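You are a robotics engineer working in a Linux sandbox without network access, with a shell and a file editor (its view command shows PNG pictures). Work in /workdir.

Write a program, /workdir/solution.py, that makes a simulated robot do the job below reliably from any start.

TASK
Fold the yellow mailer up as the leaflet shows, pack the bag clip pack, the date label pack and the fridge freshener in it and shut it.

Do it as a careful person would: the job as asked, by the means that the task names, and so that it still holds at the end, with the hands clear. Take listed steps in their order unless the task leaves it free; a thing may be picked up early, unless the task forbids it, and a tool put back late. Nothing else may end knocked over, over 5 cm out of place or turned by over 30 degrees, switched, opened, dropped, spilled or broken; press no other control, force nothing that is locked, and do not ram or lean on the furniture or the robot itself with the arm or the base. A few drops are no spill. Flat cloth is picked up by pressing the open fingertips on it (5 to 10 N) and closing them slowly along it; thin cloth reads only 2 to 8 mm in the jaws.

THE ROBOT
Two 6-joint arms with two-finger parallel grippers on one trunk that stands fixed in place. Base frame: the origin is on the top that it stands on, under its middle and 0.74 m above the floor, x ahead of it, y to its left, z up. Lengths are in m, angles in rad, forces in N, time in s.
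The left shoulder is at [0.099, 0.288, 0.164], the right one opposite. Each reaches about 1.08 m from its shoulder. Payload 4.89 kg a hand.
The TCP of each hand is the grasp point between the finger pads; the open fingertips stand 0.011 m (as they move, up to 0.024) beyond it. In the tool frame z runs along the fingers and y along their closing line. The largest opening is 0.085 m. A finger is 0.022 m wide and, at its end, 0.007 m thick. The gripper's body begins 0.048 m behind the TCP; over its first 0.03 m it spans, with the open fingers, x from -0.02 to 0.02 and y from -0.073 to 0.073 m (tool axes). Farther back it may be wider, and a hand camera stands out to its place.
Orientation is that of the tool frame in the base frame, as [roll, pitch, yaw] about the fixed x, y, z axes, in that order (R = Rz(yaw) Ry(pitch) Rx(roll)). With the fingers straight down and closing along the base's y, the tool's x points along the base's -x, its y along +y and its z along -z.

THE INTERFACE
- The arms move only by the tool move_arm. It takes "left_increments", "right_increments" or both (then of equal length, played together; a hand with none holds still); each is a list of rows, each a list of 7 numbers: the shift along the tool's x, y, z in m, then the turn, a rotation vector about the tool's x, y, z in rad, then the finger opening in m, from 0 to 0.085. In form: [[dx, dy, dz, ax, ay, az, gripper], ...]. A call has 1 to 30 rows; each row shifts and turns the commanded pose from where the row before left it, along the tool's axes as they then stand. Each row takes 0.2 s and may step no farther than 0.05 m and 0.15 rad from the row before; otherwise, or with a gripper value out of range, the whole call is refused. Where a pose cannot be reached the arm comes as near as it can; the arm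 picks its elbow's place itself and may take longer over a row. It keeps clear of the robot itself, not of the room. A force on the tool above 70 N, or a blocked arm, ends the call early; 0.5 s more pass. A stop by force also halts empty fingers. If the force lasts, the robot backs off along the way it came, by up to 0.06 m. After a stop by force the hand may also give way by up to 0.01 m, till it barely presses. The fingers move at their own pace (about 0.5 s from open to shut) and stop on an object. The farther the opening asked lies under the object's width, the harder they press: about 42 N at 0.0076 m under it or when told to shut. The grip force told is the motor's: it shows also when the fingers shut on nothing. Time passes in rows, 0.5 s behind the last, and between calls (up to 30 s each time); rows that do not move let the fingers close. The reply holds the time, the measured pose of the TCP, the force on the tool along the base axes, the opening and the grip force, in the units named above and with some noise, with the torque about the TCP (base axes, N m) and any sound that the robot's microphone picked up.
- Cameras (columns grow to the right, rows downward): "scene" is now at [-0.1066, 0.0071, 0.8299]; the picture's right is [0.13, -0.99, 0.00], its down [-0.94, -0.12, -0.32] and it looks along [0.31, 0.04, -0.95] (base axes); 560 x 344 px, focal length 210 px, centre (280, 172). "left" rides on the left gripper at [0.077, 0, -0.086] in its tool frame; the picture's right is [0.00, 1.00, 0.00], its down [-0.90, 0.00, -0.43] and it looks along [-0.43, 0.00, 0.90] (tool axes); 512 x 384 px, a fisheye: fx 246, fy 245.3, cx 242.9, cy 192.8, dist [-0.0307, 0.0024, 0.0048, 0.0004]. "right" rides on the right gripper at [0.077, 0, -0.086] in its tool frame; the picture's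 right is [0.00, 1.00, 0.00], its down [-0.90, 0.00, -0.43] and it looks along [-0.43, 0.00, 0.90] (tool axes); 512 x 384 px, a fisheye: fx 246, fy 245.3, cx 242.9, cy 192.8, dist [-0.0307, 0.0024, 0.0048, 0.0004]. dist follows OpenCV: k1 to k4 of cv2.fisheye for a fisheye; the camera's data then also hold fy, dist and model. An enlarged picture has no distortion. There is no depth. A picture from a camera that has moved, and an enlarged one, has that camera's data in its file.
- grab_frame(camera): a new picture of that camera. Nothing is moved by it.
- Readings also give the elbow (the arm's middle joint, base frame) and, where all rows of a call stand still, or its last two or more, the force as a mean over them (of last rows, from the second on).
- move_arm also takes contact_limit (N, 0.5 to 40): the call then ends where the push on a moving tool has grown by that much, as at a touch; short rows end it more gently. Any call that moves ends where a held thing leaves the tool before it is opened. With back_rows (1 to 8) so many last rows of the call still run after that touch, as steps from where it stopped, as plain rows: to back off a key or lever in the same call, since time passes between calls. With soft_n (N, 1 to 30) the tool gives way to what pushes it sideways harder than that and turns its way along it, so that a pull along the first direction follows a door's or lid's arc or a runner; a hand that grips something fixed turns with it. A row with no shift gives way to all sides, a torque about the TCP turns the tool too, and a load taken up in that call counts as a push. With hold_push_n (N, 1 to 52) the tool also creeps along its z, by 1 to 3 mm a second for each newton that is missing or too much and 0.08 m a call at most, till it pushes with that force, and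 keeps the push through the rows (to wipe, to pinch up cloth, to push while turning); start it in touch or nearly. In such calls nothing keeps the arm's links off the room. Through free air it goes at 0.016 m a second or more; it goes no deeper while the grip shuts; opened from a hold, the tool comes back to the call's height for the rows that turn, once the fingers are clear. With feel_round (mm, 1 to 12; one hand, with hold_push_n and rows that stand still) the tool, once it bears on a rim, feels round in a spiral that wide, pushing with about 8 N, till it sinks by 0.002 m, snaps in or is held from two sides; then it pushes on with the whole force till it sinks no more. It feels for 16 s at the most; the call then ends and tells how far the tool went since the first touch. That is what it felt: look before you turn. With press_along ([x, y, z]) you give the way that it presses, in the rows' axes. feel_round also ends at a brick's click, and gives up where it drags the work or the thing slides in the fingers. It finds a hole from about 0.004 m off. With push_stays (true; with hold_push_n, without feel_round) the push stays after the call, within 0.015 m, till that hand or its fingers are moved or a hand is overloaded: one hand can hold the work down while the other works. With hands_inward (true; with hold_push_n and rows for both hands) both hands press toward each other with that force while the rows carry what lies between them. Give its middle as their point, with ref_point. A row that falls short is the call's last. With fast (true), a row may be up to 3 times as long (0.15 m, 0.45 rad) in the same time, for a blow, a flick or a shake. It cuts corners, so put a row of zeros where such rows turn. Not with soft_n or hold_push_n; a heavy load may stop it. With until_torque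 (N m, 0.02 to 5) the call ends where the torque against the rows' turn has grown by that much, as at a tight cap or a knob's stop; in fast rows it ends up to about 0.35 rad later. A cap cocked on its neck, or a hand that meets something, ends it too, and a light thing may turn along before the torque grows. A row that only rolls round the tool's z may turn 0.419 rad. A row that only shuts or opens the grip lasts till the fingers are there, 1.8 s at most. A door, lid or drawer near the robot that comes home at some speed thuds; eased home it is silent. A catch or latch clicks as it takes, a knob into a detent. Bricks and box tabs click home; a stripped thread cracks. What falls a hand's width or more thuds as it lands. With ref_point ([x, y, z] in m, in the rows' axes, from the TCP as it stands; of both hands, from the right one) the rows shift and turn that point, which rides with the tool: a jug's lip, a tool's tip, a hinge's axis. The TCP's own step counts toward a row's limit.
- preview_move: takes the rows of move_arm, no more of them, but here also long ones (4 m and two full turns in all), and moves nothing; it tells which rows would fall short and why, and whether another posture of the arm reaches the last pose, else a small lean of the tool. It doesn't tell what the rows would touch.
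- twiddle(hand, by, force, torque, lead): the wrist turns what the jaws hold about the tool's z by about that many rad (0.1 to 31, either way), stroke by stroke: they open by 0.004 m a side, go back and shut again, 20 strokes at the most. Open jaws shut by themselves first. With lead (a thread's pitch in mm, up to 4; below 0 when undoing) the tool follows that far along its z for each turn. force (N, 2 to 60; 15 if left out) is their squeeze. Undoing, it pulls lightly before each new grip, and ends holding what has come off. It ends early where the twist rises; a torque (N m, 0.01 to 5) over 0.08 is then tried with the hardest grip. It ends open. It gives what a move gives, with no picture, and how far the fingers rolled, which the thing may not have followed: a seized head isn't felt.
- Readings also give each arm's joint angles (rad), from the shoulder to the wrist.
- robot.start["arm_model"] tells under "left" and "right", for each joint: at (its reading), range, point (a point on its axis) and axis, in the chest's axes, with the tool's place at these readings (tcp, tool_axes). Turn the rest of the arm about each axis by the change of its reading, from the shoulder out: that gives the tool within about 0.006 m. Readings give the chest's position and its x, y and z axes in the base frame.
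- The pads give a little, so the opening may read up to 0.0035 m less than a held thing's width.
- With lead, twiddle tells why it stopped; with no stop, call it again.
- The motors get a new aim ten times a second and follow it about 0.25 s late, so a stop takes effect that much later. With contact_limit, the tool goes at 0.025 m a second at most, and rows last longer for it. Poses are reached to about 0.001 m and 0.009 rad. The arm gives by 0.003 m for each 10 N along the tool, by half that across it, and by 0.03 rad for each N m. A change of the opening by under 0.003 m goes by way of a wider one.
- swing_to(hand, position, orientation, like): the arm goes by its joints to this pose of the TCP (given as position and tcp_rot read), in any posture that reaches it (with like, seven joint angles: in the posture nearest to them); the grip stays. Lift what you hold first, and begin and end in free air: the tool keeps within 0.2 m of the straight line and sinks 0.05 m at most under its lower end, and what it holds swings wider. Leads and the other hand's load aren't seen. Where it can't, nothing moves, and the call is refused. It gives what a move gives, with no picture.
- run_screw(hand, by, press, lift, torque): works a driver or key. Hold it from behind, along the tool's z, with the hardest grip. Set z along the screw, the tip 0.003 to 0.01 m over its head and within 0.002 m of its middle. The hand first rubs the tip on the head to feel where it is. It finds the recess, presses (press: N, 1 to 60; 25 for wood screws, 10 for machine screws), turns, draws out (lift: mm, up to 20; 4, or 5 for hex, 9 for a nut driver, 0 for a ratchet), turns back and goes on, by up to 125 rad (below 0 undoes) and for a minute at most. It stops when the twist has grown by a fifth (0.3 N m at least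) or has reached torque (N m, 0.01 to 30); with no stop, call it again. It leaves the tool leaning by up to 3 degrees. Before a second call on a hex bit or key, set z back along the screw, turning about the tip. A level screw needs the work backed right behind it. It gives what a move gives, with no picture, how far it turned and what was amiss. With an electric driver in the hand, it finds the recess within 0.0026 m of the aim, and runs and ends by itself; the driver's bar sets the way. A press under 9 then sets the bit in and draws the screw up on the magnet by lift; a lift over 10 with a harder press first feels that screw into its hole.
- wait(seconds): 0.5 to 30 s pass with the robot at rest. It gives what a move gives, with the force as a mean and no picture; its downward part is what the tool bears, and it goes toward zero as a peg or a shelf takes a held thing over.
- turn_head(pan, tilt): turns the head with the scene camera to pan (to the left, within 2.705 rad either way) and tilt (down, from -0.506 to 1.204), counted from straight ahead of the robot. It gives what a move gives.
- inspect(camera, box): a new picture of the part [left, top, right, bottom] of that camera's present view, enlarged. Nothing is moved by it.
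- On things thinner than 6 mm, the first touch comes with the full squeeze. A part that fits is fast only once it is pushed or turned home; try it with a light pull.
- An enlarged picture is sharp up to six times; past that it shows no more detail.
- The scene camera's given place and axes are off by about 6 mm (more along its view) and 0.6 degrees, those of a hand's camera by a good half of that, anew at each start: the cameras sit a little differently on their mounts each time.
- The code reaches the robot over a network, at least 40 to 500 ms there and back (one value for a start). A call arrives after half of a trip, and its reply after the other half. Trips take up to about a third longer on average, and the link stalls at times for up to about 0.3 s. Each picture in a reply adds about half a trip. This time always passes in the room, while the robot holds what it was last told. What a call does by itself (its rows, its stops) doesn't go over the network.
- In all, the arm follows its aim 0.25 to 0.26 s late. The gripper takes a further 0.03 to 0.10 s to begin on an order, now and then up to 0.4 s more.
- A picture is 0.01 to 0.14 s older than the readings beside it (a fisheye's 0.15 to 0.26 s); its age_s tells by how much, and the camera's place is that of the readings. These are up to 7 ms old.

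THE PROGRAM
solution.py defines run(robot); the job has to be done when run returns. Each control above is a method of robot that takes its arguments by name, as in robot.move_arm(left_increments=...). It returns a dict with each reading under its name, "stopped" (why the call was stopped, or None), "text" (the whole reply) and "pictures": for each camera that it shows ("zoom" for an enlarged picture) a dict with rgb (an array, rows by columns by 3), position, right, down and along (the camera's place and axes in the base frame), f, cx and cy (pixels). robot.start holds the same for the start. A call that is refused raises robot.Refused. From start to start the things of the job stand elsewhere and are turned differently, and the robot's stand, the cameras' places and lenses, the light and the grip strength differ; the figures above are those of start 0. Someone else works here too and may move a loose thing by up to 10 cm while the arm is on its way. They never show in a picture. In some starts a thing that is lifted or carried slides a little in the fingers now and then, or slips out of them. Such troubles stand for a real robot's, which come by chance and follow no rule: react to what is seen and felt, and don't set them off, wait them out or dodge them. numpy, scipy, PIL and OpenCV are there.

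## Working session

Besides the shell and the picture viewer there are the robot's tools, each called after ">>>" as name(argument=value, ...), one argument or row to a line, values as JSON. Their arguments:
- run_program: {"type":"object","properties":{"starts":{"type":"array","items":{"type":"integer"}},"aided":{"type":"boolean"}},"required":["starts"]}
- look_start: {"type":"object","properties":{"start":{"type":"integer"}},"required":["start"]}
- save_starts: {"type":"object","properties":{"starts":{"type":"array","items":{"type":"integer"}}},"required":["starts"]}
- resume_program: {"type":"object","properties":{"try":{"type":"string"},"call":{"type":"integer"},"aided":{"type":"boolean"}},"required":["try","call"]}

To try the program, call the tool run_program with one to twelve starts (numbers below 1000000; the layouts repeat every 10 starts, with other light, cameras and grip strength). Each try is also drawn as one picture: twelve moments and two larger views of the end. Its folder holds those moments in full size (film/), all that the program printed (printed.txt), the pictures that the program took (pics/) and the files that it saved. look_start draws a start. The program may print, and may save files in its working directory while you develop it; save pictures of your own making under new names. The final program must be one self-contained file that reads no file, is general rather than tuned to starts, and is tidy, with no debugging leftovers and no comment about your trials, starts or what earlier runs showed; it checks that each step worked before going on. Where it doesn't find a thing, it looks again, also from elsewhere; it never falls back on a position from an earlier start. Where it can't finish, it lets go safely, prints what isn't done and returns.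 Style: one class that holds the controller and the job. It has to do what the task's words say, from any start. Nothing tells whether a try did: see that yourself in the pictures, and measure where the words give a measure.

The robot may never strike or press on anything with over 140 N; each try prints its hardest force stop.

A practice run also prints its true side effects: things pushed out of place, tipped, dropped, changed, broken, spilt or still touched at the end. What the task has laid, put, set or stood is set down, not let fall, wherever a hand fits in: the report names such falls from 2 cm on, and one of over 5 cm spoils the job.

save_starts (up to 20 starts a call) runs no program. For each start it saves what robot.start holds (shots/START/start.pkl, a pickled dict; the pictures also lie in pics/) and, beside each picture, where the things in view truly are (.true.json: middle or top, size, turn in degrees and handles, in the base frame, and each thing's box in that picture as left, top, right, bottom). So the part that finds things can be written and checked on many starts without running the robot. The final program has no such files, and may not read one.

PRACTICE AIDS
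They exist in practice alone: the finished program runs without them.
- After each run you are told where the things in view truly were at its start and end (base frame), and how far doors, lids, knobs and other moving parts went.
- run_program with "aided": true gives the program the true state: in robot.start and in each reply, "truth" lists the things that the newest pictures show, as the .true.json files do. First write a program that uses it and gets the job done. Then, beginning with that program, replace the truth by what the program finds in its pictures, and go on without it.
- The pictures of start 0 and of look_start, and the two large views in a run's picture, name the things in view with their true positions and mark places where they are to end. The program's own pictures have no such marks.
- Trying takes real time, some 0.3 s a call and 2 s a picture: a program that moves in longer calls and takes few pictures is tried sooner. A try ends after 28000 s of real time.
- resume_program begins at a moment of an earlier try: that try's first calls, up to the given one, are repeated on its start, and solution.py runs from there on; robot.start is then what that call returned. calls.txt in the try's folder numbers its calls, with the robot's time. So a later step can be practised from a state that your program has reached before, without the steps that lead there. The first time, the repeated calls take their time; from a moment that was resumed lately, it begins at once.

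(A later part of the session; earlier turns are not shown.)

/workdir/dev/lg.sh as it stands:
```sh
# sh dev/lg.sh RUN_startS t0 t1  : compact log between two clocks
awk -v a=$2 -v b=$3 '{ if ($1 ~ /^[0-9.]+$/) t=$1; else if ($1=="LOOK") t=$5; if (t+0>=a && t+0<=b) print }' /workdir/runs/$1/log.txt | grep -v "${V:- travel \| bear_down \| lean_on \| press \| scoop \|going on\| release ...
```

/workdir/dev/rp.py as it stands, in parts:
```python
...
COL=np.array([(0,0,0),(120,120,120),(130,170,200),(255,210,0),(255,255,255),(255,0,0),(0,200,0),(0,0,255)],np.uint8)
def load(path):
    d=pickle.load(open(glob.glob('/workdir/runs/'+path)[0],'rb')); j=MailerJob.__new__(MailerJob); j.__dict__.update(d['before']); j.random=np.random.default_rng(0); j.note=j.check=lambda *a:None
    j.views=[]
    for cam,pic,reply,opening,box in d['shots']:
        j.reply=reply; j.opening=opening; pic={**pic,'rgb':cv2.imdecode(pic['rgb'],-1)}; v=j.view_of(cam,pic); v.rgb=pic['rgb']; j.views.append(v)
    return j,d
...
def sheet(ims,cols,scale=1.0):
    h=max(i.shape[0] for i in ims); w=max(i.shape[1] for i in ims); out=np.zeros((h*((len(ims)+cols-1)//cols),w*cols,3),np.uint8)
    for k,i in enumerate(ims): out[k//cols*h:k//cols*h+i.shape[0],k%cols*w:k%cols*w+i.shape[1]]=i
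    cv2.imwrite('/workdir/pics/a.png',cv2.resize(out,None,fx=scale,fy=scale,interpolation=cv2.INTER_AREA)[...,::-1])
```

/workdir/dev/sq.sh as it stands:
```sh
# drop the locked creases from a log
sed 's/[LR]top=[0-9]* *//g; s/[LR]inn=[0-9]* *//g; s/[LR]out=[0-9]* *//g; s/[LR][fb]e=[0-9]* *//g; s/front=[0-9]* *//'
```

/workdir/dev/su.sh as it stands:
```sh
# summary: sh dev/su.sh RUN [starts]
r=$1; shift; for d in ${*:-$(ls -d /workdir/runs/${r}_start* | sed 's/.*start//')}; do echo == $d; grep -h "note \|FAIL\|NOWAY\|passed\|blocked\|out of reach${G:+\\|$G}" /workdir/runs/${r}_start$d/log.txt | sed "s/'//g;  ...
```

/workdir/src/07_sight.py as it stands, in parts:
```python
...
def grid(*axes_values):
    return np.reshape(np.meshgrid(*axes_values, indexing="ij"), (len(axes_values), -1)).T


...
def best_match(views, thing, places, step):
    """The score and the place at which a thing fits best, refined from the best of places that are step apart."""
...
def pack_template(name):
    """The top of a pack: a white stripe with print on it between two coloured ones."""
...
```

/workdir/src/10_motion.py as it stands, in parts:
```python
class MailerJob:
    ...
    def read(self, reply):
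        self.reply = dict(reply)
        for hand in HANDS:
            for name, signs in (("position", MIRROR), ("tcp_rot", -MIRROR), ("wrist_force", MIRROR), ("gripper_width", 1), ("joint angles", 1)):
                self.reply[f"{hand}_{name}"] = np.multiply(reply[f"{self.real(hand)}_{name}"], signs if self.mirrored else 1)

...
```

>>> run_program(
  starts=[30,31,32,33,34,35,36,37,38,39],
  aided=true,
)

```text
start 30: the program ran to its end; ended at 1075 s after 687 calls; force stops 0; side effects: none; picture: runs/076_start30/film.png
truly, at the start (base frame, m): yellow mailer middle [0.229, 0.067, 0.002], turned 110.0 degrees; bag clip pack middle [0.227, -0.279, 0.009], turned 176.0 degrees; yellow mailer inside top [0.226, 0.066, 0.003], turned 110.0 degrees; date label pack middle [0.047, -0.17, 0.008], turned 105.0 degrees; yellow mailer left inner wall middle [0.304, -0.139, 0.002], turned to 0.0 degrees (shut 90.0, open 0.0); yellow mailer left front ear middle [0.358, -0.019, 0.002], turned to -0.0 degrees (shut 90.0, open 0.0); yellow mailer left wall top middle [0.291, -0.102, 0.002], turned to 0.0 degrees (shut 90.0, open 0.0); yellow mailer left outer wall middle [0.277, -0.065, 0.002], turned to -0.0 degrees (shut 90.0, open 0.0)
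truly, at the end (base frame, m): 
truly, parts that move: yellow mailer left inner wall turns from 90 (shut) to 0 (open) degrees: 0 at the start, 0 to 132.1 on the way, 101.1 at the end; yellow mailer left front ear turns from 90 (shut) to 0 (open) degrees: -0 at the start, -43.4 to 155 on the way, 90 at the end; yellow mailer left wall top turns from 90 (shut) to 0 (open) degrees: 0 at the start, -1.3 to 85.4 on the way, 78.2 at the end; yellow mailer left outer wall turns from 90 (shut) to 0 (open) degrees: -0 at the start, -2.1 to 90.4 on the way, 89.7 at the end; yellow mailer left back ear turns from 90 (shut) to 0 (open) degrees: 0 at the start, -13.9 to 149.5 on the way, 89.5 at the end; yellow mailer left lid wing turns from 90 (shut) to 0 (open) degrees: 0 at the start, -0.1 to 172 on the way, 89.7 at the end; yellow mailer tuck flap turns from 90 (shut) to 0 (open) degrees: -0 at the start, -1.1 to 122.3 on the way, 89.1 at the end; yellow mailer lid turns from 90 (shut) to 0 (open) degrees: -0 at the start, -33.4 to 90.6 on the way, 90.5 at the end
The mailer is folded, packed and shut.

start 31: the program ran to its end; ended at 1004 s after 582 calls; force stops 1, the hardest at 70 N; side effects: none; picture: runs/076_start31/film.png
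truly, at the start (base frame, m): yellow mailer middle [0.169, 0.082, 0.002], turned 64.0 degrees; bag clip pack middle [0.133, -0.245, 0.009], turned 42.0 degrees; yellow mailer inside top [0.165, 0.084, 0.003], turned 64.0 degrees; date label pack middle [0.261, -0.181, 0.008], turned 174.0 degrees; fridge freshener middle [0.259, 0.446, 0.009], turned -126.0 degrees; yellow mailer right inner wall middle [0.264, 0.279, 0.002], turned to 0.0 degrees (shut 90.0, open 0.0); yellow mailer front wall middle [0.253, 0.042, 0.002], turned to -0.0 degrees (shut 90.0, open 0.0); yellow mailer right front ear middle [0.306, 0.155, 0.002], turned to -0.0 degrees (shut 90.0, open 0.0); yellow mailer right wall top middle [0.247, 0.244, 0.002], turned to 0.0 degrees (shut 90.0, open 0.0); yellow mailer left front ear middle [0.198, -0.071, 0.002], turned to -0.0 degrees (shut 90.0, open 0.0)
truly, at the end (base frame, m): 
truly, parts that move: yellow mailer right inner wall turns from 90 (shut) to 0 (open) degrees: 0 at the start, -0.1 to 136.4 on the way, 99.6 at the end; yellow mailer front wall turns from 90 (shut) to 0 (open) degrees: -0 at the start, -0 to 151 on the way, 89.2 at the end; yellow mailer right front ear turns from 90 (shut) to 0 (open) degrees: -0 at the start, -41.4 to 155.7 on the way, 89.5 at the end; yellow mailer right wall top turns from 90 (shut) to 0 (open) degrees: 0 at the start, -0.2 to 80.3 on the way, 79.4 at the end; yellow mailer left front ear turns from 90 (shut) to 0 (open) degrees: -0 at the start, -41.4 to 150.5 on the way, 89.5 at the end; yellow mailer left wall top turns from 90 (shut) to 0 (open) degrees: 0 at the start, -0.9 to 81.2 on the way, 75 at the end; yellow mailer left inner wall turns from 90 (shut) to 0 (open) degrees: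 0 at the start, 0 to 132.4 on the way, 104.3 at the end; yellow mailer left outer wall turns from 90 (shut) to 0 (open) degrees: -0 at the start, -1.7 to 90.4 on the way, 89.8 at the end
The mailer is folded, packed and shut.

start 32: the program ran to its end; ended at 1006 s after 576 calls; force stops 0; side effects: none; picture: runs/076_start32/film.png
truly, at the start (base frame, m): yellow mailer middle [0.201, -0.021, 0.002], turned 77.0 degrees; bag clip pack middle [0.32, -0.263, 0.009], turned 91.0 degrees; yellow mailer inside top [0.197, -0.02, 0.003], turned 77.0 degrees; date label pack middle [0.007, -0.228, 0.008], turned 171.0 degrees; fridge freshener middle [0.165, 0.285, 0.009], turned -110.0 degrees; yellow mailer right front ear middle [0.319, 0.08, 0.002], turned to -0.0 degrees (shut 90.0, open 0.0); yellow mailer front wall middle [0.292, -0.042, 0.002], turned to -0.0 degrees (shut 90.0, open 0.0); yellow mailer right outer wall middle [0.233, 0.115, 0.002], turned to -0.0 degrees (shut 90.0, open 0.0); yellow mailer right wall top middle [0.242, 0.154, 0.002], turned to 0.0 degrees (shut 90.0, open 0.0); yellow mailer right inner wall middle [0.251, 0.192, 0.002], turned to 0.0 degrees (shut 90.0, open 0.0); yellow mailer left front ear middle [0.262, -0.164, 0.002], turned to -0.0 degrees (shut 90.0, open 0.0)
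truly, at the end (base frame, m): 
truly, parts that move: yellow mailer right front ear turns from 90 (shut) to 0 (open) degrees: -0 at the start, -44.9 to 153.2 on the way, 89.5 at the end; yellow mailer front wall turns from 90 (shut) to 0 (open) degrees: -0 at the start, -0.1 to 151.8 on the way, 89.2 at the end; yellow mailer right outer wall turns from 90 (shut) to 0 (open) degrees: -0 at the start, -0 to 90.5 on the way, 89.7 at the end; yellow mailer right wall top turns from 90 (shut) to 0 (open) degrees: 0 at the start, -0.1 to 80.6 on the way, 79.9 at the end; yellow mailer right inner wall turns from 90 (shut) to 0 (open) degrees: 0 at the start, 0 to 135.8 on the way, 99 at the end; yellow mailer left front ear turns from 90 (shut) to 0 (open) degrees: -0 at the start, -44.9 to 153.9 on the way, 89.5 at the end; yellow mailer left lid wing turns from 90 (shut) to 0 (open) degrees: 0 at the start, 0 to 170 on the way, 89.2 at the end; yellow mailer left back ear turns from 90 (shut) to 0 (open) degrees: 0 at the start, -12.9 to 152.8 on the way, 89.5 at the end
The mailer is folded, packed and shut.

start 33: the program ran to its end; ended at 714 s after 354 calls; force stops 0; side effects: none; picture: runs/076_start33/film.png
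truly, at the start (base frame, m): yellow mailer middle [0.232, 0.069, 0.002], turned 76.0 degrees; bag clip pack middle [0.182, -0.338, 0.009], turned -71.0 degrees; yellow mailer inside top [0.228, 0.07, 0.003], turned 76.0 degrees; date label pack middle [0.053, -0.198, 0.008], turned -74.0 degrees; fridge freshener middle [0.287, 0.451, 0.009], turned 50.0 degrees; yellow mailer right front ear middle [0.351, 0.169, 0.002], turned to -0.0 degrees (shut 90.0, open 0.0); yellow mailer right inner wall middle [0.284, 0.282, 0.002], turned to 0.0 degrees (shut 90.0, open 0.0); yellow mailer right wall top middle [0.275, 0.244, 0.002], turned to 0.0 degrees (shut 90.0, open 0.0); yellow mailer left front ear middle [0.291, -0.074, 0.002], turned to -0.0 degrees (shut 90.0, open 0.0)
truly, at the end (base frame, m): yellow mailer middle [0.279, -0.146, 0.002], turned -86.0 degrees; bag clip pack middle [0.326, -0.524, 0.009], turned -71.0 degrees; yellow mailer inside top [0.283, -0.145, 0.003], turned -86.0 degrees; date label pack middle [-0.097, -0.175, 0.008], turned 0.0 degrees; fridge freshener middle [0.287, 0.451, 0.009], turned 50.0 degrees; yellow mailer right lid wing middle [0.36, -0.259, 0.127], turned to 0.2 degrees (shut 90.0, open 0.0); yellow mailer right inner wall middle [0.295, -0.364, 0.002], turned to -0.0 degrees (shut 90.0, open 0.0); yellow mailer right wall top middle [0.292, -0.325, 0.002], turned to 0.1 degrees (shut 90.0, open 0.0); yellow mailer right back ear middle [0.345, -0.266, 0.037], turned to -1.7 degrees (shut 90.0, open 0.0); yellow mailer right outer wall middle [0.289, -0.285, 0.002], turned to 0.0 degrees (shut 90.0, open 0.0); yellow mailer right front ear middle [0.219, -0.274, 0.035], turned to -21.4 degrees (shut 90.0, open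 0.0); yellow mailer tuck flap middle [0.375, -0.139, 0.212], turned to 1.0 degrees (shut 90.0, open 0.0); yellow mailer lid middle [0.351, -0.14, 0.127], turned to -16.2 degrees (shut 90.0, open 0.0); yellow mailer back wall middle [0.336, -0.141, 0.038], turned to 89.9 degrees (shut 90.0, open 0.0); yellow mailer front wall middle [0.219, -0.15, 0.038], turned to 83.3 degrees (shut 90.0, open 0.0)
truly, parts that move: yellow mailer right front ear turns from 90 (shut) to 0 (open) degrees: -0 at the start, -49 to 0.2 on the way, -21.4 at the end; yellow mailer right inner wall turns from 90 (shut) to 0 (open) degrees: 0 at the start, 0 to 0.1 on the way, -0 at the end; yellow mailer right wall top turns from 90 (shut) to 0 (open) degrees: 0 at the start, 0 to 0.3 on the way, 0.1 at the end; yellow mailer left front ear turns from 90 (shut) to 0 (open) degrees: -0 at the start, -49 to 152.6 on the way, 89.5 at the end; yellow mailer left inner wall turns from 90 (shut) to 0 (open) degrees: 0 at the start, 0 to 135.7 on the way, 104.7 at the end; yellow mailer left back ear turns from 90 (shut) to 0 (open) degrees: 0 at the start, -15.2 to 150.8 on the way, 89.5 at the end; yellow mailer left wall top turns from 90 (shut) to 0 (open) degrees: 0 at the start, -0.9 to 81.5 on the way, 74.5 at the end; yellow mailer left lid wing turns from 90 (shut) to 0 (open) degrees: 0 at the start, 0 to 0.6 on the way, 0.4 at the end
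Not done: bending the lid back, the second side wall, packing the date label pack, packing the fridge freshener, packing the bag clip pack, shutting the lid (there is no free way for the right hand).
The right hand stays where it is: there is no free way for the right hand

start 34: the program ran to its end; ended at 1072 s after 588 calls; force stops 0; side effects: none; picture: runs/076_start34/film.png
truly, at the start (base frame, m): yellow mailer middle [0.188, 0.16, 0.002], turned 107.0 degrees; bag clip pack middle [0.087, -0.101, 0.009], turned 25.0 degrees; yellow mailer inside top [0.184, 0.159, 0.003], turned 107.0 degrees; date label pack middle [0.105, -0.245, 0.008], turned -137.0 degrees; fridge freshener middle [0.279, 0.497, 0.009], turned 130.0 degrees; yellow mailer left front ear middle [0.313, 0.068, 0.002], turned to -0.0 degrees (shut 90.0, open 0.0); yellow mailer left inner wall middle [0.254, -0.049, 0.002], turned to 0.0 degrees (shut 90.0, open 0.0); yellow mailer left wall top middle [0.242, -0.011, 0.002], turned to 0.0 degrees (shut 90.0, open 0.0); yellow mailer left outer wall middle [0.23, 0.027, 0.002], turned to -0.0 degrees (shut 90.0, open 0.0); yellow mailer front wall middle [0.277, 0.188, 0.002], turned to -0.0 degrees (shut 90.0, open 0.0); yellow mailer left back ear middle [0.138, 0.013, 0.002], turned to 0.0 degrees (shut 90.0, open 0.0); yellow mailer right front ear middle [0.238, 0.307, 0.002], turned to -0.0 degrees (shut 90.0, open 0.0)
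truly, at the end (base frame, m): 
truly, parts that move: yellow mailer left front ear turns from 90 (shut) to 0 (open) degrees: -0 at the start, -41.7 to 153.6 on the way, 89.5 at the end; yellow mailer left inner wall turns from 90 (shut) to 0 (open) degrees: 0 at the start, 0 to 133.1 on the way, 95.7 at the end; yellow mailer left wall top turns from 90 (shut) to 0 (open) degrees: 0 at the start, -0.8 to 84.5 on the way, 83.7 at the end; yellow mailer left outer wall turns from 90 (shut) to 0 (open) degrees: -0 at the start, -0.1 to 90.5 on the way, 89.7 at the end; yellow mailer front wall turns from 90 (shut) to 0 (open) degrees: -0 at the start, -0 to 150.9 on the way, 89.2 at the end; yellow mailer left back ear turns from 90 (shut) to 0 (open) degrees: 0 at the start, -13.9 to 149.3 on the way, 89.5 at the end; yellow mailer right front ear turns from 90 (shut) to 0 (open) degrees: -0 at the start, -41.7 to 159.2 on the way, 89.5 at the end; yellow mailer left lid wing turns from 90 (shut) to 0 (open) degrees: 0 at the start, 0 to 168.6 on the way, 89.2 at the end
The mailer is folded, packed and shut.

start 35: the program ran to its end; ended at 1051 s after 542 calls; force stops 0; side effects: none; picture: runs/076_start35/film.png
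truly, at the start (base frame, m): yellow mailer middle [0.193, -0.019, 0.002], turned -72.0 degrees; bag clip pack middle [0.088, 0.272, 0.009], turned -177.0 degrees; yellow mailer inside top [0.197, -0.018, 0.003], turned -72.0 degrees; date label pack middle [0.251, 0.233, 0.008], turned -133.0 degrees; fridge freshener middle [0.109, -0.266, 0.009], turned -61.0 degrees; yellow mailer right lid wing middle [0.405, -0.077, 0.002], turned to 0.0 degrees (shut 90.0, open 0.0); yellow mailer right back ear middle [0.318, -0.111, 0.002], turned to 0.0 degrees (shut 90.0, open 0.0); yellow mailer tuck flap middle [0.453, 0.063, 0.002], turned to -0.0 degrees (shut 90.0, open 0.0); yellow mailer lid middle [0.369, 0.037, 0.002], turned to -0.0 degrees (shut 90.0, open 0.0); mailer leaflet middle [0.427, -0.448, 0.133], turned -101.0 degrees; yellow mailer left lid wing middle [0.333, 0.15, 0.002], turned to 0.0 degrees (shut 90.0, open 0.0); yellow mailer right inner wall middle [0.26, -0.228, 0.002], turned to 0.0 degrees (shut 90.0, open 0.0); yellow mailer right wall top middle [0.248, -0.19, 0.002], turned to 0.0 degrees (shut 90.0, open 0.0); yellow mailer back wall middle [0.282, 0.009, 0.002], turned to -0.0 degrees (shut 90.0, open 0.0); yellow mailer right outer wall middle [0.236, -0.152, 0.002], turned to -0.0 degrees (shut 90.0, open 0.0); yellow mailer left back ear middle [0.243, 0.128, 0.002], turned to 0.0 degrees (shut 90.0, open 0.0)
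truly, at the end (base frame, m): mailer leaflet middle [0.427, -0.448, 0.133], turned -101.0 degrees
truly, parts that move: yellow mailer right lid wing turns from 90 (shut) to 0 (open) degrees: 0 at the start, 0 to 169 on the way, 89.9 at the end; yellow mailer right back ear turns from 90 (shut) to 0 (open) degrees: 0 at the start, -14 to 151.1 on the way, 89.5 at the end; yellow mailer tuck flap turns from 90 (shut) to 0 (open) degrees: -0 at the start, -1.2 to 115.3 on the way, 89.1 at the end; yellow mailer lid turns from 90 (shut) to 0 (open) degrees: -0 at the start, -32 to 90.7 on the way, 90.6 at the end; yellow mailer left lid wing turns from 90 (shut) to 0 (open) degrees: 0 at the start, -21.2 to 168.6 on the way, 89.3 at the end; yellow mailer right inner wall turns from 90 (shut) to 0 (open) degrees: 0 at the start, 0 to 134.1 on the way, 97.3 at the end; yellow mailer right wall top turns from 90 (shut) to 0 (open) degrees: 0 at the start, -0.9 to 83.2 on the way, 82 at the end; yellow mailer back wall turns from 90 (shut) to 0 (open) degrees: -0 at the start, -0.1 to 144.1 on the way, 91 at the end
The mailer is folded, packed and shut.

start 36: the program ran to its end; ended at 885 s after 528 calls; force stops 0; side effects: none; picture: runs/076_start36/film.png
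truly, at the start (base frame, m): yellow mailer middle [0.17, -0.064, 0.002], turned -115.0 degrees; bag clip pack middle [0.002, 0.188, 0.009], turned -103.0 degrees; yellow mailer inside top [0.173, -0.065, 0.003], turned -115.0 degrees; date label pack middle [0.151, 0.232, 0.008], turned -128.0 degrees; fridge freshener middle [0.231, -0.327, 0.009], turned -81.0 degrees; mailer leaflet middle [0.469, -0.49, 0.133], turned -102.0 degrees; yellow mailer tuck flap middle [0.416, -0.179, 0.002], turned to -0.0 degrees (shut 90.0, open 0.0); yellow mailer left inner wall middle [0.262, 0.135, 0.002], turned to 0.0 degrees (shut 90.0, open 0.0); yellow mailer left lid wing middle [0.387, -0.033, 0.002], turned to 0.0 degrees (shut 90.0, open 0.0); yellow mailer left back ear middle [0.305, 0.011, 0.002], turned to 0.0 degrees (shut 90.0, open 0.0); yellow mailer left wall top middle [0.246, 0.099, 0.002], turned to 0.0 degrees (shut 90.0, open 0.0); yellow mailer lid middle [0.337, -0.142, 0.002], turned to -0.0 degrees (shut 90.0, open 0.0); yellow mailer right lid wing middle [0.286, -0.249, 0.002], turned to 0.0 degrees (shut 90.0, open 0.0); yellow mailer left outer wall middle [0.229, 0.063, 0.002], turned to -0.0 degrees (shut 90.0, open 0.0); yellow mailer back wall middle [0.254, -0.103, 0.002], turned to -0.0 degrees (shut 90.0, open 0.0); yellow mailer right back ear middle [0.2, -0.216, 0.002], turned to 0.0 degrees (shut 90.0, open 0.0)
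truly, at the end (base frame, m): yellow mailer middle [0.24, 0.002, 0.002], turned -89.0 degrees; mailer leaflet middle [0.469, -0.49, 0.133], turned -102.0 degrees
truly, parts that move: yellow mailer tuck flap turns from 90 (shut) to 0 (open) degrees: -0 at the start, -1.6 to 116.8 on the way, 89.3 at the end; yellow mailer left inner wall turns from 90 (shut) to 0 (open) degrees: 0 at the start, 0 to 137.4 on the way, 94 at the end; yellow mailer left lid wing turns from 90 (shut) to 0 (open) degrees: 0 at the start, -21.3 to 172 on the way, 89.2 at the end; yellow mailer left back ear turns from 90 (shut) to 0 (open) degrees: 0 at the start, -11.9 to 157.9 on the way, 89.5 at the end; yellow mailer left wall top turns from 90 (shut) to 0 (open) degrees: 0 at the start, -0.8 to 85.5 on the way, 85 at the end; yellow mailer lid turns from 90 (shut) to 0 (open) degrees: -0 at the start, -34.7 to 90.4 on the way, 90.3 at the end; yellow mailer right lid wing turns from 90 (shut) to 0 (open) degrees: 0 at the start, 0 to 166.6 on the way, 89.2 at the end; yellow mailer left outer wall turns from 90 (shut) to 0 (open) degrees: -0 at the start, -0 to 90.5 on the way, 89.6 at the end
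The mailer is folded, packed and shut.

start 37: the program ran to its end; ended at 1123 s after 1123 calls; force stops 0; side effects: none; picture: runs/076_start37/film.png
truly, at the start (base frame, m): yellow mailer middle [0.038, -0.175, 0.002], turned -93.0 degrees; bag clip pack middle [0.198, 0.066, 0.009], turned -108.0 degrees; yellow mailer inside top [0.042, -0.175, 0.003], turned -93.0 degrees; date label pack middle [0.177, 0.257, 0.008], turned 135.0 degrees; fridge freshener middle [-0.013, -0.657, 0.009], turned -106.0 degrees; mailer leaflet middle [0.343, -0.623, 0.133], turned -104.0 degrees; yellow mailer tuck flap middle [0.309, -0.191, 0.002], turned to -0.0 degrees (shut 90.0, open 0.0); yellow mailer left lid wing middle [0.228, -0.067, 0.002], turned to 0.0 degrees (shut 90.0, open 0.0); yellow mailer lid middle [0.222, -0.186, 0.002], turned to -0.0 degrees (shut 90.0, open 0.0); yellow mailer right lid wing middle [0.214, -0.305, 0.002], turned to 0.0 degrees (shut 90.0, open 0.0); yellow mailer left back ear middle [0.137, -0.055, 0.002], turned to 0.0 degrees (shut 90.0, open 0.0); yellow mailer right back ear middle [0.122, -0.305, 0.002], turned to 0.0 degrees (shut 90.0, open 0.0)
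truly, at the end (base frame, m): yellow mailer middle [0.205, 0.0, 0.002], turned -90.0 degrees; bag clip pack middle [0.106, -0.716, 0.009], turned -180.0 degrees; yellow mailer inside top [0.209, 0.0, 0.003], turned -90.0 degrees; date label pack middle [0.214, 0.0, 0.011], turned -179.0 degrees; fridge freshener middle [-0.013, -0.657, 0.009], turned -106.0 degrees; mailer leaflet middle [0.343, -0.623, 0.133], turned -104.0 degrees; yellow mailer right lid wing middle [0.278, -0.119, 0.127], turned to 0.0 degrees (shut 90.0, open 0.0); yellow mailer left lid wing middle [0.279, 0.119, 0.127], turned to -2.0 degrees (shut 90.0, open 0.0); yellow mailer tuck flap middle [0.301, 0.0, 0.212], turned to 1.0 degrees (shut 90.0, open 0.0)
truly, parts that move: yellow mailer tuck flap turns from 90 (shut) to 0 (open) degrees: -0 at the start, -0 to 11.5 on the way, 1 at the end; yellow mailer left lid wing turns from 90 (shut) to 0 (open) degrees: 0 at the start, -22 to 0.2 on the way, -2 at the end; yellow mailer lid turns from 90 (shut) to 0 (open) degrees: -0 at the start, -37.9 to 38.1 on the way, -13.8 at the end; yellow mailer right lid wing turns from 90 (shut) to 0 (open) degrees: 0 at the start, 0 to 0.1 on the way, 0 at the end; yellow mailer left back ear turns from 90 (shut) to 0 (open) degrees: 0 at the start, -13 to 155 on the way, 89.5 at the end; yellow mailer right back ear turns from 90 (shut) to 0 (open) degrees: 0 at the start, -13 to 152.3 on the way, 89.5 at the end; yellow mailer left inner wall turns from 90 (shut) to 0 (open) degrees: 0 at the start, 0 to 135.9 on the way, 99.8 at the end; yellow mailer left wall top turns from 90 (shut) to 0 (open) degrees: 0 at the start, -0.9 to 80.1 on the way, 79.6 at the end
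Not done: packing the fridge freshener, packing the bag clip pack, shutting the lid (the packs could not be put out of the blank's way).

start 38: the program ran to its end; ended at 924 s after 554 calls; force stops 0; side effects: none; picture: runs/076_start38/film.png
truly, at the start (base frame, m): yellow mailer middle [0.179, -0.065, 0.002], turned -111.0 degrees; bag clip pack middle [0.041, 0.141, 0.009], turned -61.0 degrees; yellow mailer inside top [0.183, -0.067, 0.003], turned -111.0 degrees; date label pack middle [0.154, 0.31, 0.008], turned -151.0 degrees; fridge freshener middle [0.196, -0.426, 0.009], turned 176.0 degrees; yellow mailer tuck flap middle [0.433, -0.165, 0.002], turned to -0.0 degrees (shut 90.0, open 0.0); mailer leaflet middle [0.444, -0.553, 0.133], turned -101.0 degrees; yellow mailer right lid wing middle [0.307, -0.244, 0.002], turned to 0.0 degrees (shut 90.0, open 0.0); yellow mailer lid middle [0.351, -0.133, 0.002], turned to -0.0 degrees (shut 90.0, open 0.0); yellow mailer left lid wing middle [0.394, -0.022, 0.002], turned to 0.0 degrees (shut 90.0, open 0.0); yellow mailer left back ear middle [0.31, 0.018, 0.002], turned to 0.0 degrees (shut 90.0, open 0.0); yellow mailer right back ear middle [0.219, -0.215, 0.002], turned to 0.0 degrees (shut 90.0, open 0.0); yellow mailer back wall middle [0.266, -0.099, 0.002], turned to -0.0 degrees (shut 90.0, open 0.0); yellow mailer left inner wall middle [0.259, 0.138, 0.002], turned to 0.0 degrees (shut 90.0, open 0.0); yellow mailer left wall top middle [0.245, 0.102, 0.002], turned to 0.0 degrees (shut 90.0, open 0.0)
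truly, at the end (base frame, m): yellow mailer middle [0.24, 0.0, 0.002], turned -90.0 degrees; mailer leaflet middle [0.444, -0.553, 0.133], turned -101.0 degrees
truly, parts that move: yellow mailer tuck flap turns from 90 (shut) to 0 (open) degrees: -0 at the start, -0.8 to 116.1 on the way, 89.2 at the end; yellow mailer right lid wing turns from 90 (shut) to 0 (open) degrees: 0 at the start, 0 to 167.5 on the way, 89.2 at the end; yellow mailer lid turns from 90 (shut) to 0 (open) degrees: -0 at the start, -35.5 to 90.5 on the way, 90.5 at the end; yellow mailer left lid wing turns from 90 (shut) to 0 (open) degrees: 0 at the start, -22.4 to 168.6 on the way, 89.2 at the end; yellow mailer left back ear turns from 90 (shut) to 0 (open) degrees: 0 at the start, -13.6 to 159.4 on the way, 89.5 at the end; yellow mailer right back ear turns from 90 (shut) to 0 (open) degrees: 0 at the start, -13.6 to 151.8 on the way, 89.5 at the end; yellow mailer back wall turns from 90 (shut) to 0 (open) degrees: -0 at the start, -0.1 to 144.1 on the way, 91 at the end; yellow mailer left inner wall turns from 90 (shut) to 0 (open) degrees: 0 at the start, 0 to 135.9 on the way, 99.7 at the end
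The mailer is folded, packed and shut.

start 39: the program ran to its end; ended at 2786 s after 2049 calls; force stops 0; side effects: none; picture: runs/076_start39/film.png
truly, at the start (base frame, m): yellow mailer middle [0.202, -0.008, 0.002], turned 101.0 degrees; bag clip pack middle [0.078, -0.279, 0.009], turned 113.0 degrees; yellow mailer inside top [0.198, -0.009, 0.003], turned 101.0 degrees; date label pack middle [0.217, -0.344, 0.008], turned 121.0 degrees; fridge freshener middle [0.183, 0.369, 0.009], turned 88.0 degrees; yellow mailer right front ear middle [0.269, 0.132, 0.002], turned to -0.0 degrees (shut 90.0, open 0.0); yellow mailer front wall middle [0.293, 0.009, 0.002], turned to -0.0 degrees (shut 90.0, open 0.0)
truly, at the end (base frame, m): yellow mailer middle [0.181, 0.08, 0.002], turned 104.0 degrees; bag clip pack middle [0.078, -0.279, 0.009], turned 113.0 degrees; yellow mailer inside top [0.177, 0.079, 0.003], turned 104.0 degrees; date label pack middle [0.212, -0.227, 0.008], turned 122.0 degrees; fridge freshener middle [0.183, 0.374, 0.009], turned 84.0 degrees
truly, parts that move: yellow mailer right front ear turns from 90 (shut) to 0 (open) degrees: -0 at the start, -0 to -0 on the way, -0 at the end; yellow mailer front wall turns from 90 (shut) to 0 (open) degrees: -0 at the start, -0 to -0 on the way, 0 at the end; yellow mailer left front ear turns from 90 (shut) to 0 (open) degrees: -0 at the start, -0 to -0 on the way, 0 at the end; yellow mailer left outer wall turns from 90 (shut) to 0 (open) degrees: -0 at the start, -0 to -0 on the way, 0 at the end; yellow mailer left wall top turns from 90 (shut) to 0 (open) degrees: 0 at the start, 0 to 0 on the way, -0 at the end; yellow mailer left inner wall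 turns from 90 (shut) to 0 (open) degrees: 0 at the start, 0 to 0 on the way, -0 at the end; yellow mailer left back ear turns from 90 (shut) to 0 (open) degrees: 0 at the start, 0 to 0 on the way, 0 at the end; yellow mailer left lid wing turns from 90 (shut) to 0 (open) degrees: 0 at the start, 0 to 0 on the way, 0 at the end
Not done: laying the blank out, the front wall, the back wall, the first side wall, bending the lid back, the second side wall, packing the date label pack, packing the fridge freshener, packing the bag clip pack, shutting the lid (the packs could not be put out of the blank's way).
```

```bash
cd /workdir; W=200 sh dev/su.sh 076 30 31 32 33 34 35 36 37 38 39 | awk '!seen[$0]++' | head -70
```

```text
== 30
2    the card lies too flat for a finger to get under it [front_wall, fold_front, under_edge]
the date label pack has slipped out [pack_in]
a pack is lost [pack_in, find_packs, find_packs]
== 31
164.5 slide_blank l [ -13 -151    6] e [-93.8  51.6   4.8] F [-1  0  2] w0.0  11 (left hand): the force on the tool passed 
164.5 slide_blank r [ 28 180   7] e [157.9 120.8   4. ] F [0 0 3] w0.0  11 (left hand): the force on the tool passed 
the card lies too flat for a finger to get under it [front_wall, fold_front, under_edge]
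== 32
== 33
NOWAY right [0.242 0.047 0.14 ] [ 0.31  0.   -0.95] q [1.08 0.07 2.07 2.29 1.85 1.06] [149.  54.  96. 106.  22. 114.] other [0.36 0.31 0.08]
NOWAY right [0.241 0.138 0.187] [ 0.5  -0.05 -0.87] q [1.25 0.25 1.77 2.15 2.08 1.32] [142.  42.  64.  27.  12. 114.] other [0.36 0.31 0.08]
there is no free way for the left hand [bend_lid_back, hold_back_wall, approach, travel, plan, plan]
NOWAY left [0.351 0.32  0.087] [-0.08 -0.82 -0.57] q [-0.77 -0.1   2.44  1.51  1.01 -2.69] [ 63.  53. 248.  33.  26.  70.] other [0.28 0.14 0.18]
NOWAY left [0.326 0.192 0.24 ] [-0.26 -0.22 -0.94] q [ 0.1  -0.32  2.03  1.45  1.32 -2.38] [125.  80. 176.  38.  45. 114.] other [0.28 0.14 0.18]
there is no free way for the right hand [bend_lid_back, locate, locate, travel, plan, plan]
NOWAY left [0.355 0.356 0.111] [-0.08 -0.82 -0.57] q [-0.84 -0.1   2.36  1.4   1.06 -2.74] [ 52.  56. 258.  37.  52.  94.] other [0.28 0.14 0.18]
there is no free way for the right hand [locate, locate, travel, plan, plan]
NOWAY left [0.358 0.389 0.135] [-0.08 -0.82 -0.57] q [-0.9  -0.1   2.28  1.3   1.11 -2.79] [ 44.  59. 267.  44.  60. 114.] other [0.28 0.14 0.18]
NOWAY left [0.361 0.422 0.157] [-0.08 -0.82 -0.57] q [-0.95 -0.08  2.19  1.22  1.15 -2.82] [ 37.  72. 274.  53.  60. 114.] other [0.28 0.14 0.18]
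NOWAY left [0.364 0.455 0.18 ] [-0.08 -0.82 -0.57] q [-0.99 -0.05  2.09  1.14  1.18 -2.85] [ 31.  86. 281.  65.  62. 114.] other [0.28 0.14 0.18]
NOWAY left [0.36 0.4  0.38] [-0. -0. -1.] q [-0.4  -0.51  1.79  1.28  1.57 -0.46] [179.  68. 126.  43.  89. 114.] other [0.28 0.14 0.18]
== 34
the fridge freshener was not taken up [pack_in]
== 35
== 36
the mailer has been moved [lay_out, slide_blank, confirm, confirm]
== 37
8    the packs could not be put out of the blanks way [pack_in, put_aside]
== 38
== 39
8    the packs could not be put out of the blanks way [lay_out, slide_blank, put_aside]
```

```bash
cd /workdir && grep -n "MARK 5" runs/076_start33/log.txt; awk '/MARK 5/{f=1} f' runs/076_start33/log.txt | head -32 | sh dev/sq.sh | cut -c1-170; echo; grep "PARK\|spot\|LOOK.*\(survey\|find_packs\)" runs/076_start37/log.txt | cut -c1-200 | head -20; echo; grep "PARK\|spot\|LOOK.*\(survey\|pack\)\|STROKE" runs/076_start39/log.txt | cut -c1-200 | head -24
```

```text
272:#### MARK 5 bend_lid_back () clock 614.0
#### MARK 5 bend_lid_back () clock 614.0
620.3 travel l [-161   68   79] e [-0.7 -2.1  2.1] F [ 1 -1 -1] w64.7  
  NOWAY right [0.242 0.047 0.14 ] [ 0.31  0.   -0.95] q [1.08 0.07 2.07 2.29 1.85 1.06] [149.  54.  96. 106.  22. 114.] other [0.36 0.31 0.08]
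  NOWAY right [0.241 0.138 0.187] [ 0.5  -0.05 -0.87] q [1.25 0.25 1.77 2.15 2.08 1.32] [142.  42.  64.  27.  12. 114.] other [0.36 0.31 0.08]
  note RETRY there is no free way for the left hand ['bend_lid_back', 'hold_back_wall', 'approach', 'travel', 'plan', 'plan']
624.9 draw_back l [-203   69  108] e [ 0.   1.1 -0.7] F [0 0 1] w64.7  
626.4 draw_back r [114 -37 178] e [ 1.8  1.4 -0.7] F [0 0 0] w45.2  
  LOOK 33 locate clock 626.4 pics 3 cpu 1 share 0.54 err [1.2 0.3 0.5] Rtop-6 Rfe-6 Rinn-4
  TRUTH locate M[ 0. -1.  2.]/-96.0/t0 
630.9 travel l [-161   71   76] e [-0.5  0.9 -1.2] F [0 0 1] w64.7  
638.1 travel r [ 19 -37 189] e [-0.6 -0.6  2.4] F [1 1 1] w0.0  
  LOOK 34 confirm clock 638.1 pics 3 cpu 1 share 0.54 err [1.2 0.3 0.5] Rtop-6
643.1 hold_back_wall l [-91  55  30] e [-0.2 -1.4  1.8] F [0 0 0] w39.7  
644.7 squeeze l [-91  55  30] e [ 0.   0.  -0.1] F [-1 -1  0] w3.3/28N  
648.0 bend_lid_back r [ 18 102 134] e [-2.3  0.5 -0.7] F [-1 -1  2] w0.0  
  TRUTH lid back M[11.  4.  3.]/-92.0/t1 -4 lid=-36 back=90 -21 
650.4 bend_lid_back r [ 19  23 149] e [-1.4  0.2 -1.7] F [0 1 0] w0.0  
651.7 draw_back l [-91  55  30] e [ 0. -0.  0.] F [0 0 1] w44.8  
653.9 draw_back l [-172   55   87] e [ 2.2  0.  -0.2] F [0 0 0] w44.8  
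655.4 draw_back r [ 19   3 183] e [-0.   0.3 -0.7] F [0 0 0] w0.0  
  NOWAY left [0.351 0.32  0.087] [-0.08 -0.82 -0.57] q [-0.77 -0.1   2.44  1.51  1.01 -2.69] [ 63.  53. 248.  33.  26.  70.] other [0.28 0.14 0.18]
  NOWAY left [0.326 0.192 0.24 ] [-0.26 -0.22 -0.94] q [ 0.1  -0.32  2.03  1.45  1.32 -2.38] [125.  80. 176.  38.  45. 114.] other [0.28 0.14 0.18]
  LOOK 35 locate clock 655.4 pics 3 cpu 5 share 0.52 lid~1.2 flap~2.3 err [ 0.2  8.3 -1.5] Rtop-6 back-7
  TRUTH locate M[8. 1. 2.]/-94.0/t0 -2 lid=-16 -21 back=90
  note RETRY there is no free way for the right hand ['bend_lid_back', 'locate', 'record', 'locate', 'travel', 'plan', 'plan']
663.2 draw_back l [-208   56  111] e [-0.9  0.6 -0.6] F [0 0 0] w44.8  
  NOWAY left [0.355 0.356 0.111] [-0.08 -0.82 -0.57] q [-0.84 -0.1   2.36  1.4   1.06 -2.74] [ 52.  56. 258.  37.  52.  94.] other [0.28 0.14 0.18]
  NOWAY left [0.326 0.192 0.24 ] [-0.26 -0.22 -0.94] q [ 0.1  -0.32  2.03  1.45  1.32 -2.38] [125.  80. 176.  38.  45. 114.] other [0.28 0.14 0.18]
  LOOK 36 locate clock 663.2 pics 3 cpu 5 share 0.56 lid~1.2 flap~2.3 err [ 0.2  8.3 -1.5] Rtop-6 back-7
  TRUTH locate M[8. 1. 2.]/-94.0/t0 lid=-16 -2 back=90
  note RETRY there is no free way for the right hand ['locate', 'record', 'locate', 'travel', 'plan', 'plan']
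671.3 draw_back l [-241   56  135] e [-0.1 -0.7  1. ] F [ 1  0 -1] w44.8  

  spot 10 [('dat', array([  0.181,   0.259, 134.1  ]), np.float64(4.6)), ('bag', array([ 0.203,  0.067, 71.25 ]), np.float64(10.7))]
  spot 15 [('dat', array([  0.181,   0.26 , 135.   ]), np.float64(7.9)), ('fri', array([-0.008, -0.652, 73.05 ]), np.float64(1.7)), ('bag', array([ 0.204,  0.069, 72.15 ]), np.float64(16.7))]
PARK date label pack ('left', (1, -30, 0), array([ 0.43 ,  0.385, 45.   ]))
PARK bag clip pack ('left', (1, 0, 0), array([0.43 , 0.385, 0.   ]))
PARK bag clip pack ('right', (-1, 0, 0), array([ 0.105, -0.715,  0.   ]))
PARK fridge freshener ('right', (1, -15, 0), array([-0.045, -0.765,  0.   ]))
  spot 5 [('fri', array([-0.009, -0.656, 73.2  ]), np.float64(2.2)), ('bag', array([ 0.108, -0.716, -1.8  ]), np.float64(2.9))]
  LOOK 43 find_packs clock 767.7 pics 6 cpu 1 fri [ 3.7  0.7 -0.8] bag [ 2.4  0.4 -1.8]
PARK fridge freshener ('right', (1, -15, 0), array([-0.045, -0.765,  0.   ]))
  spot 5 [('fri', array([-0.009, -0.656, 73.2  ]), np.float64(2.2)), ('bag', array([ 0.108, -0.715, -0.9  ]), np.float64(2.8))]
  LOOK 45 find_packs clock 771.7 pics 6 cpu 1 fri [ 3.7  0.8 -0.8] bag [ 1.7  0.6 -0.9]
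PARK fridge freshener ('right', (1, -15, 0), array([-0.045, -0.765,  0.   ]))
  spot 5 [('fri', array([-0.01 , -0.656, 76.8  ]), np.float64(2.2)), ('bag', array([ 0.108, -0.715, -0.9  ]), np.float64(2.8))]
  LOOK 47 find_packs clock 775.6 pics 6 cpu 1 fri [3.  1.4 2.8] bag [ 1.7  1.3 -0.9]
PARK fridge freshener ('right', (1, -15, 0), array([-0.045, -0.765,  0.   ]))
  spot 5 [('fri', array([-0.009, -0.656, 75.   ]), np.float64(2.2)), ('bag', array([  0.108,  -0.715, 180.   ]), np.float64(2.8))]
  LOOK 49 find_packs clock 779.5 pics 6 cpu 1 fri [3.7 1.4 1. ] bag [1.7 1.3 0. ]
PARK fridge freshener ('right', (1, -15, 0), array([-0.045, -0.765,  0.   ]))
  spot 5 [('fri', array([-0.009, -0.656, 74.1  ]), np.float64(2.2)), ('bag', array([ 0.108, -0.715, -1.8  ]), np.float64(2.8))]
  LOOK 51 find_packs clock 783.4 pics 6 cpu 1 fri [3.7 0.7 0.1] bag [ 2.4  0.6 -1.8]

  spot 10 [('dat', array([ 0.213,  0.337, 57.15 ]), np.float64(2.8)), ('bag', array([ 0.072,  0.272, 67.5  ]), np.float64(3.4))]
  spot 15 [('dat', array([ 0.212,  0.334, 55.5  ]), np.float64(3.3)), ('fri', array([ 0.174, -0.372, 92.85 ]), np.float64(2.6)), ('bag', array([ 0.072,  0.272, 66.6  ]), np.float64(6.5))]
PARK date label pack None
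PARK bag clip pack None
  LOOK 2 look_at_pack clock 67.5 pics 1 cpu 0 dat [ 2.8 -1.9  0.3]
  LOOK 3 look_at_pack clock 75.0 pics 1 cpu 0 dat [2.4 0.4 0.7]
PARK drag date label pack [ 0.2118  0.334  55.5   ] [ 0.2144  0.2274 58.7   ]
PARK date label pack ('left', (-1, -30, 0), array([-0.16 ,  0.225, 45.   ]))
PARK bag clip pack None
  LOOK 4 look_at_pack clock 87.9 pics 1 cpu 0 dat [2.4 0.4 0.7]
  spot 5 [('bag', array([ 0.073,  0.271, 67.5  ]), np.float64(4.0))]
  spot 10 [('dat', array([ 0.205,  0.219, 59.1  ]), np.float64(1.2)), ('bag', array([ 0.073,  0.271, 67.5  ]), np.float64(4.0))]
  spot 15 [('dat', array([ 0.206,  0.219, 57.3  ]), np.float64(2.1)), ('fri', array([ 0.176, -0.377, 96.6  ]), np.float64(2.2)), ('bag', array([ 0.072,  0.272, 66.6  ]), np.float64(7.2))]
  LOOK 5 find_packs clock 105.7 pics 18 cpu 6 dat [-6.3 -7.8 -0.7] fri [-7.3 -3.   0.6] bag [-5.7 -7.3 -0.4]
PARK date label pack ('left', (-1, -30, 0), array([-0.16 ,  0.225, 45.   ]))
PARK bag clip pack None
  LOOK 6 look_at_pack clock 120.7 pics 1 cpu 0 dat [-6.3 -7.8 -0.7]
  spot 5 [('bag', array([ 0.073,  0.271, 67.5  ]), np.float64(3.2))]
  spot 10 [('dat', array([ 0.206,  0.219, 57.3  ]), np.float64(1.4)), ('bag', array([ 0.073,  0.271, 67.5  ]), np.float64(3.2))]
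  spot 15 [('dat', array([ 0.204,  0.216, 58.2  ]), np.float64(2.3)), ('fri', array([ 0.175, -0.376, 96.45 ]), np.float64(1.9)), ('bag', array([ 0.073,  0.27 , 67.5  ]), np.float64(6.5))]
  LOOK 7 find_packs clock 138.3 pics 18 cpu 6 dat [ -8.4 -10.7   0.2] fri [-8.  -2.3  0.5] bag [-5.  -8.7  0.5]
PARK date label pack ('left', (-1, -30, 0), array([-0.16 ,  0.225, 45.   ]))
PARK bag clip pack None
  LOOK 8 look_at_pack clock 154.6 pics 1 cpu 0 dat [ -8.4 -10.7   0.2]
```

```bash
cd /workdir && V=XXX W=170 sh dev/lg.sh 076_start31 145 175 | sh dev/sq.sh; grep STROKE runs/076_start31/log.txt | cut -c1-170; cat > dev/f19.py <<'EOF'
exec(open('dev/rp.py').read())
ims=[]
for p in ('076_start37/looks/044*','076_start39/looks/004*','076_start39/looks/006*'):
    j,d=load(p); v=j.views[0]; n=d['args'][1]
    places = j.packs[n] + grid(*[np.arange(-4, 5) * 0.008] * 2, np.arange(-30, 31, 10))
    print(p,d['args'],j.packs[n],best_match([v], pack_template(n), places, (0.008, 0.008, 10)))
    ims+=[v.rgb,COL[v.kinds]]
sheet(ims[::2]+ims[1::2],3,.8)
EOF
python3 dev/f19.py
```

```text
152.4 travel l [-129 -417 379] e [-2.4 0.4 -0.9] F [0 -1 0] w70.4 
155.2 travel r [123 191 40] e [1.4 1 0.2] F [0 0 0] w0.0 
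159.3 travel l [-56 -93 41] e [3.7 -0.3 1.3] F [0 0 0] w0.0 
LK10 confirm 159.3 pics 3 share 0.83 err [0 -0.1 -0.3]
161.8 slide_blank l [-61 -93 6] e [-1.2 -0.1 4.2] F [1 -3 15] w0.0 
161.8 slide_blank r [122 190 5] e [-0.1 0.4 3.2] F [3 4 19] w0.0 
164.5 slide_blank l [-13 -151 6] e [-93.8 51.6 4.8] F [-1 0 2] w0.0 11 (left hand): the force on the tool passed 
164.5 slide_blank r [28 180 7] e [157.9 120.8 4 ] F [0 0 3] w0.0 11 (left hand): the force on the tool passed 
165.7 slide_blank l [-64 -85 67] e [0.9 0.7 1.2] F [0 -1 0] w0.0 
165.7 slide_blank r [127 188 66] e [0.9 -1.2 0.5] F [1 0 -1] w0.0 
LK11 locate 165.7 pics 3 share 0.89 err [0.2 0.3 -0.5]
 M[0 0 2.]/-164.0/t0
STROKE [0.2002 0.0323 195.5208] 13 20 [(array([-124., -88., 5.]), np.float64(-0.4)), (array([122., 190., 5.]), np.float64(-0.2))]
169.6 travel l [-124 -89 40] e [-0.3 -1 -0.3] F [0 0 0] w0.0 
171.0 travel r [122 190 41] e [-0.3 0.4 0.9] F [0 0 0] w0.0 
LK12 confirm 171.0 pics 3 share 0.88 err [0.2 0.3 -0.5]
173.5 slide_blank l [-124 -88 6] e [0 -0 4.1] F [4 -4 18] w0.0 
173.5 slide_blank r [122 189 5] e [-0.5 -0.9 3.1] F [2 -2 13] w0.0 
STROKE [  0.1707  -0.0784 115.5934] 19 20 [(array([124., -88.,   5.]), np.float64(-0.4)), (array([-124.,   88.,    5.]), np.float64(-0.2))]
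STROKE [  0.196   -0.0041 174.7488] 19 20 [(array([-60., -93.,   5.]), np.float64(-0.4)), (array([122., 190.,   5.]), np.float64(-0.2))]
STROKE [  0.2002   0.0323 195.5208] 13 20 [(array([-124.,  -88.,    5.]), np.float64(-0.4)), (array([122., 190.,   5.]), np.float64(-0.2))]
STROKE [  0.2122   0.0842 235.4188] 10 10 [(array([-140.,    0.,    5.]), np.float64(-0.4)), (array([218.,   0.,   5.]), np.float64(-0.2))]
STROKE [  0.2127   0.1324 260.8816] 4 4 [(array([-124.,   88.,    5.]), np.float64(-0.2)), (array([218.,  -0.,   5.]), np.float64(-0.2))]
076_start37/looks/044* ('right', 'fridge freshener') [-0.009 -0.656 73.2  ] (np.float64(0.3754273504273504), array([-0.009, -0.655, 73.2  ]))
076_start39/looks/004* ('left', 'date label pack') [ 0.214  0.227 58.7  ] (np.float64(0.35000000000000003), array([ 0.217,  0.24 , 58.743]))
076_start39/looks/006* ('left', 'date label pack') [ 0.206  0.219 57.3  ] (np.float64(0.4992307692307692), array([ 0.208,  0.226, 58.8  ]))
```

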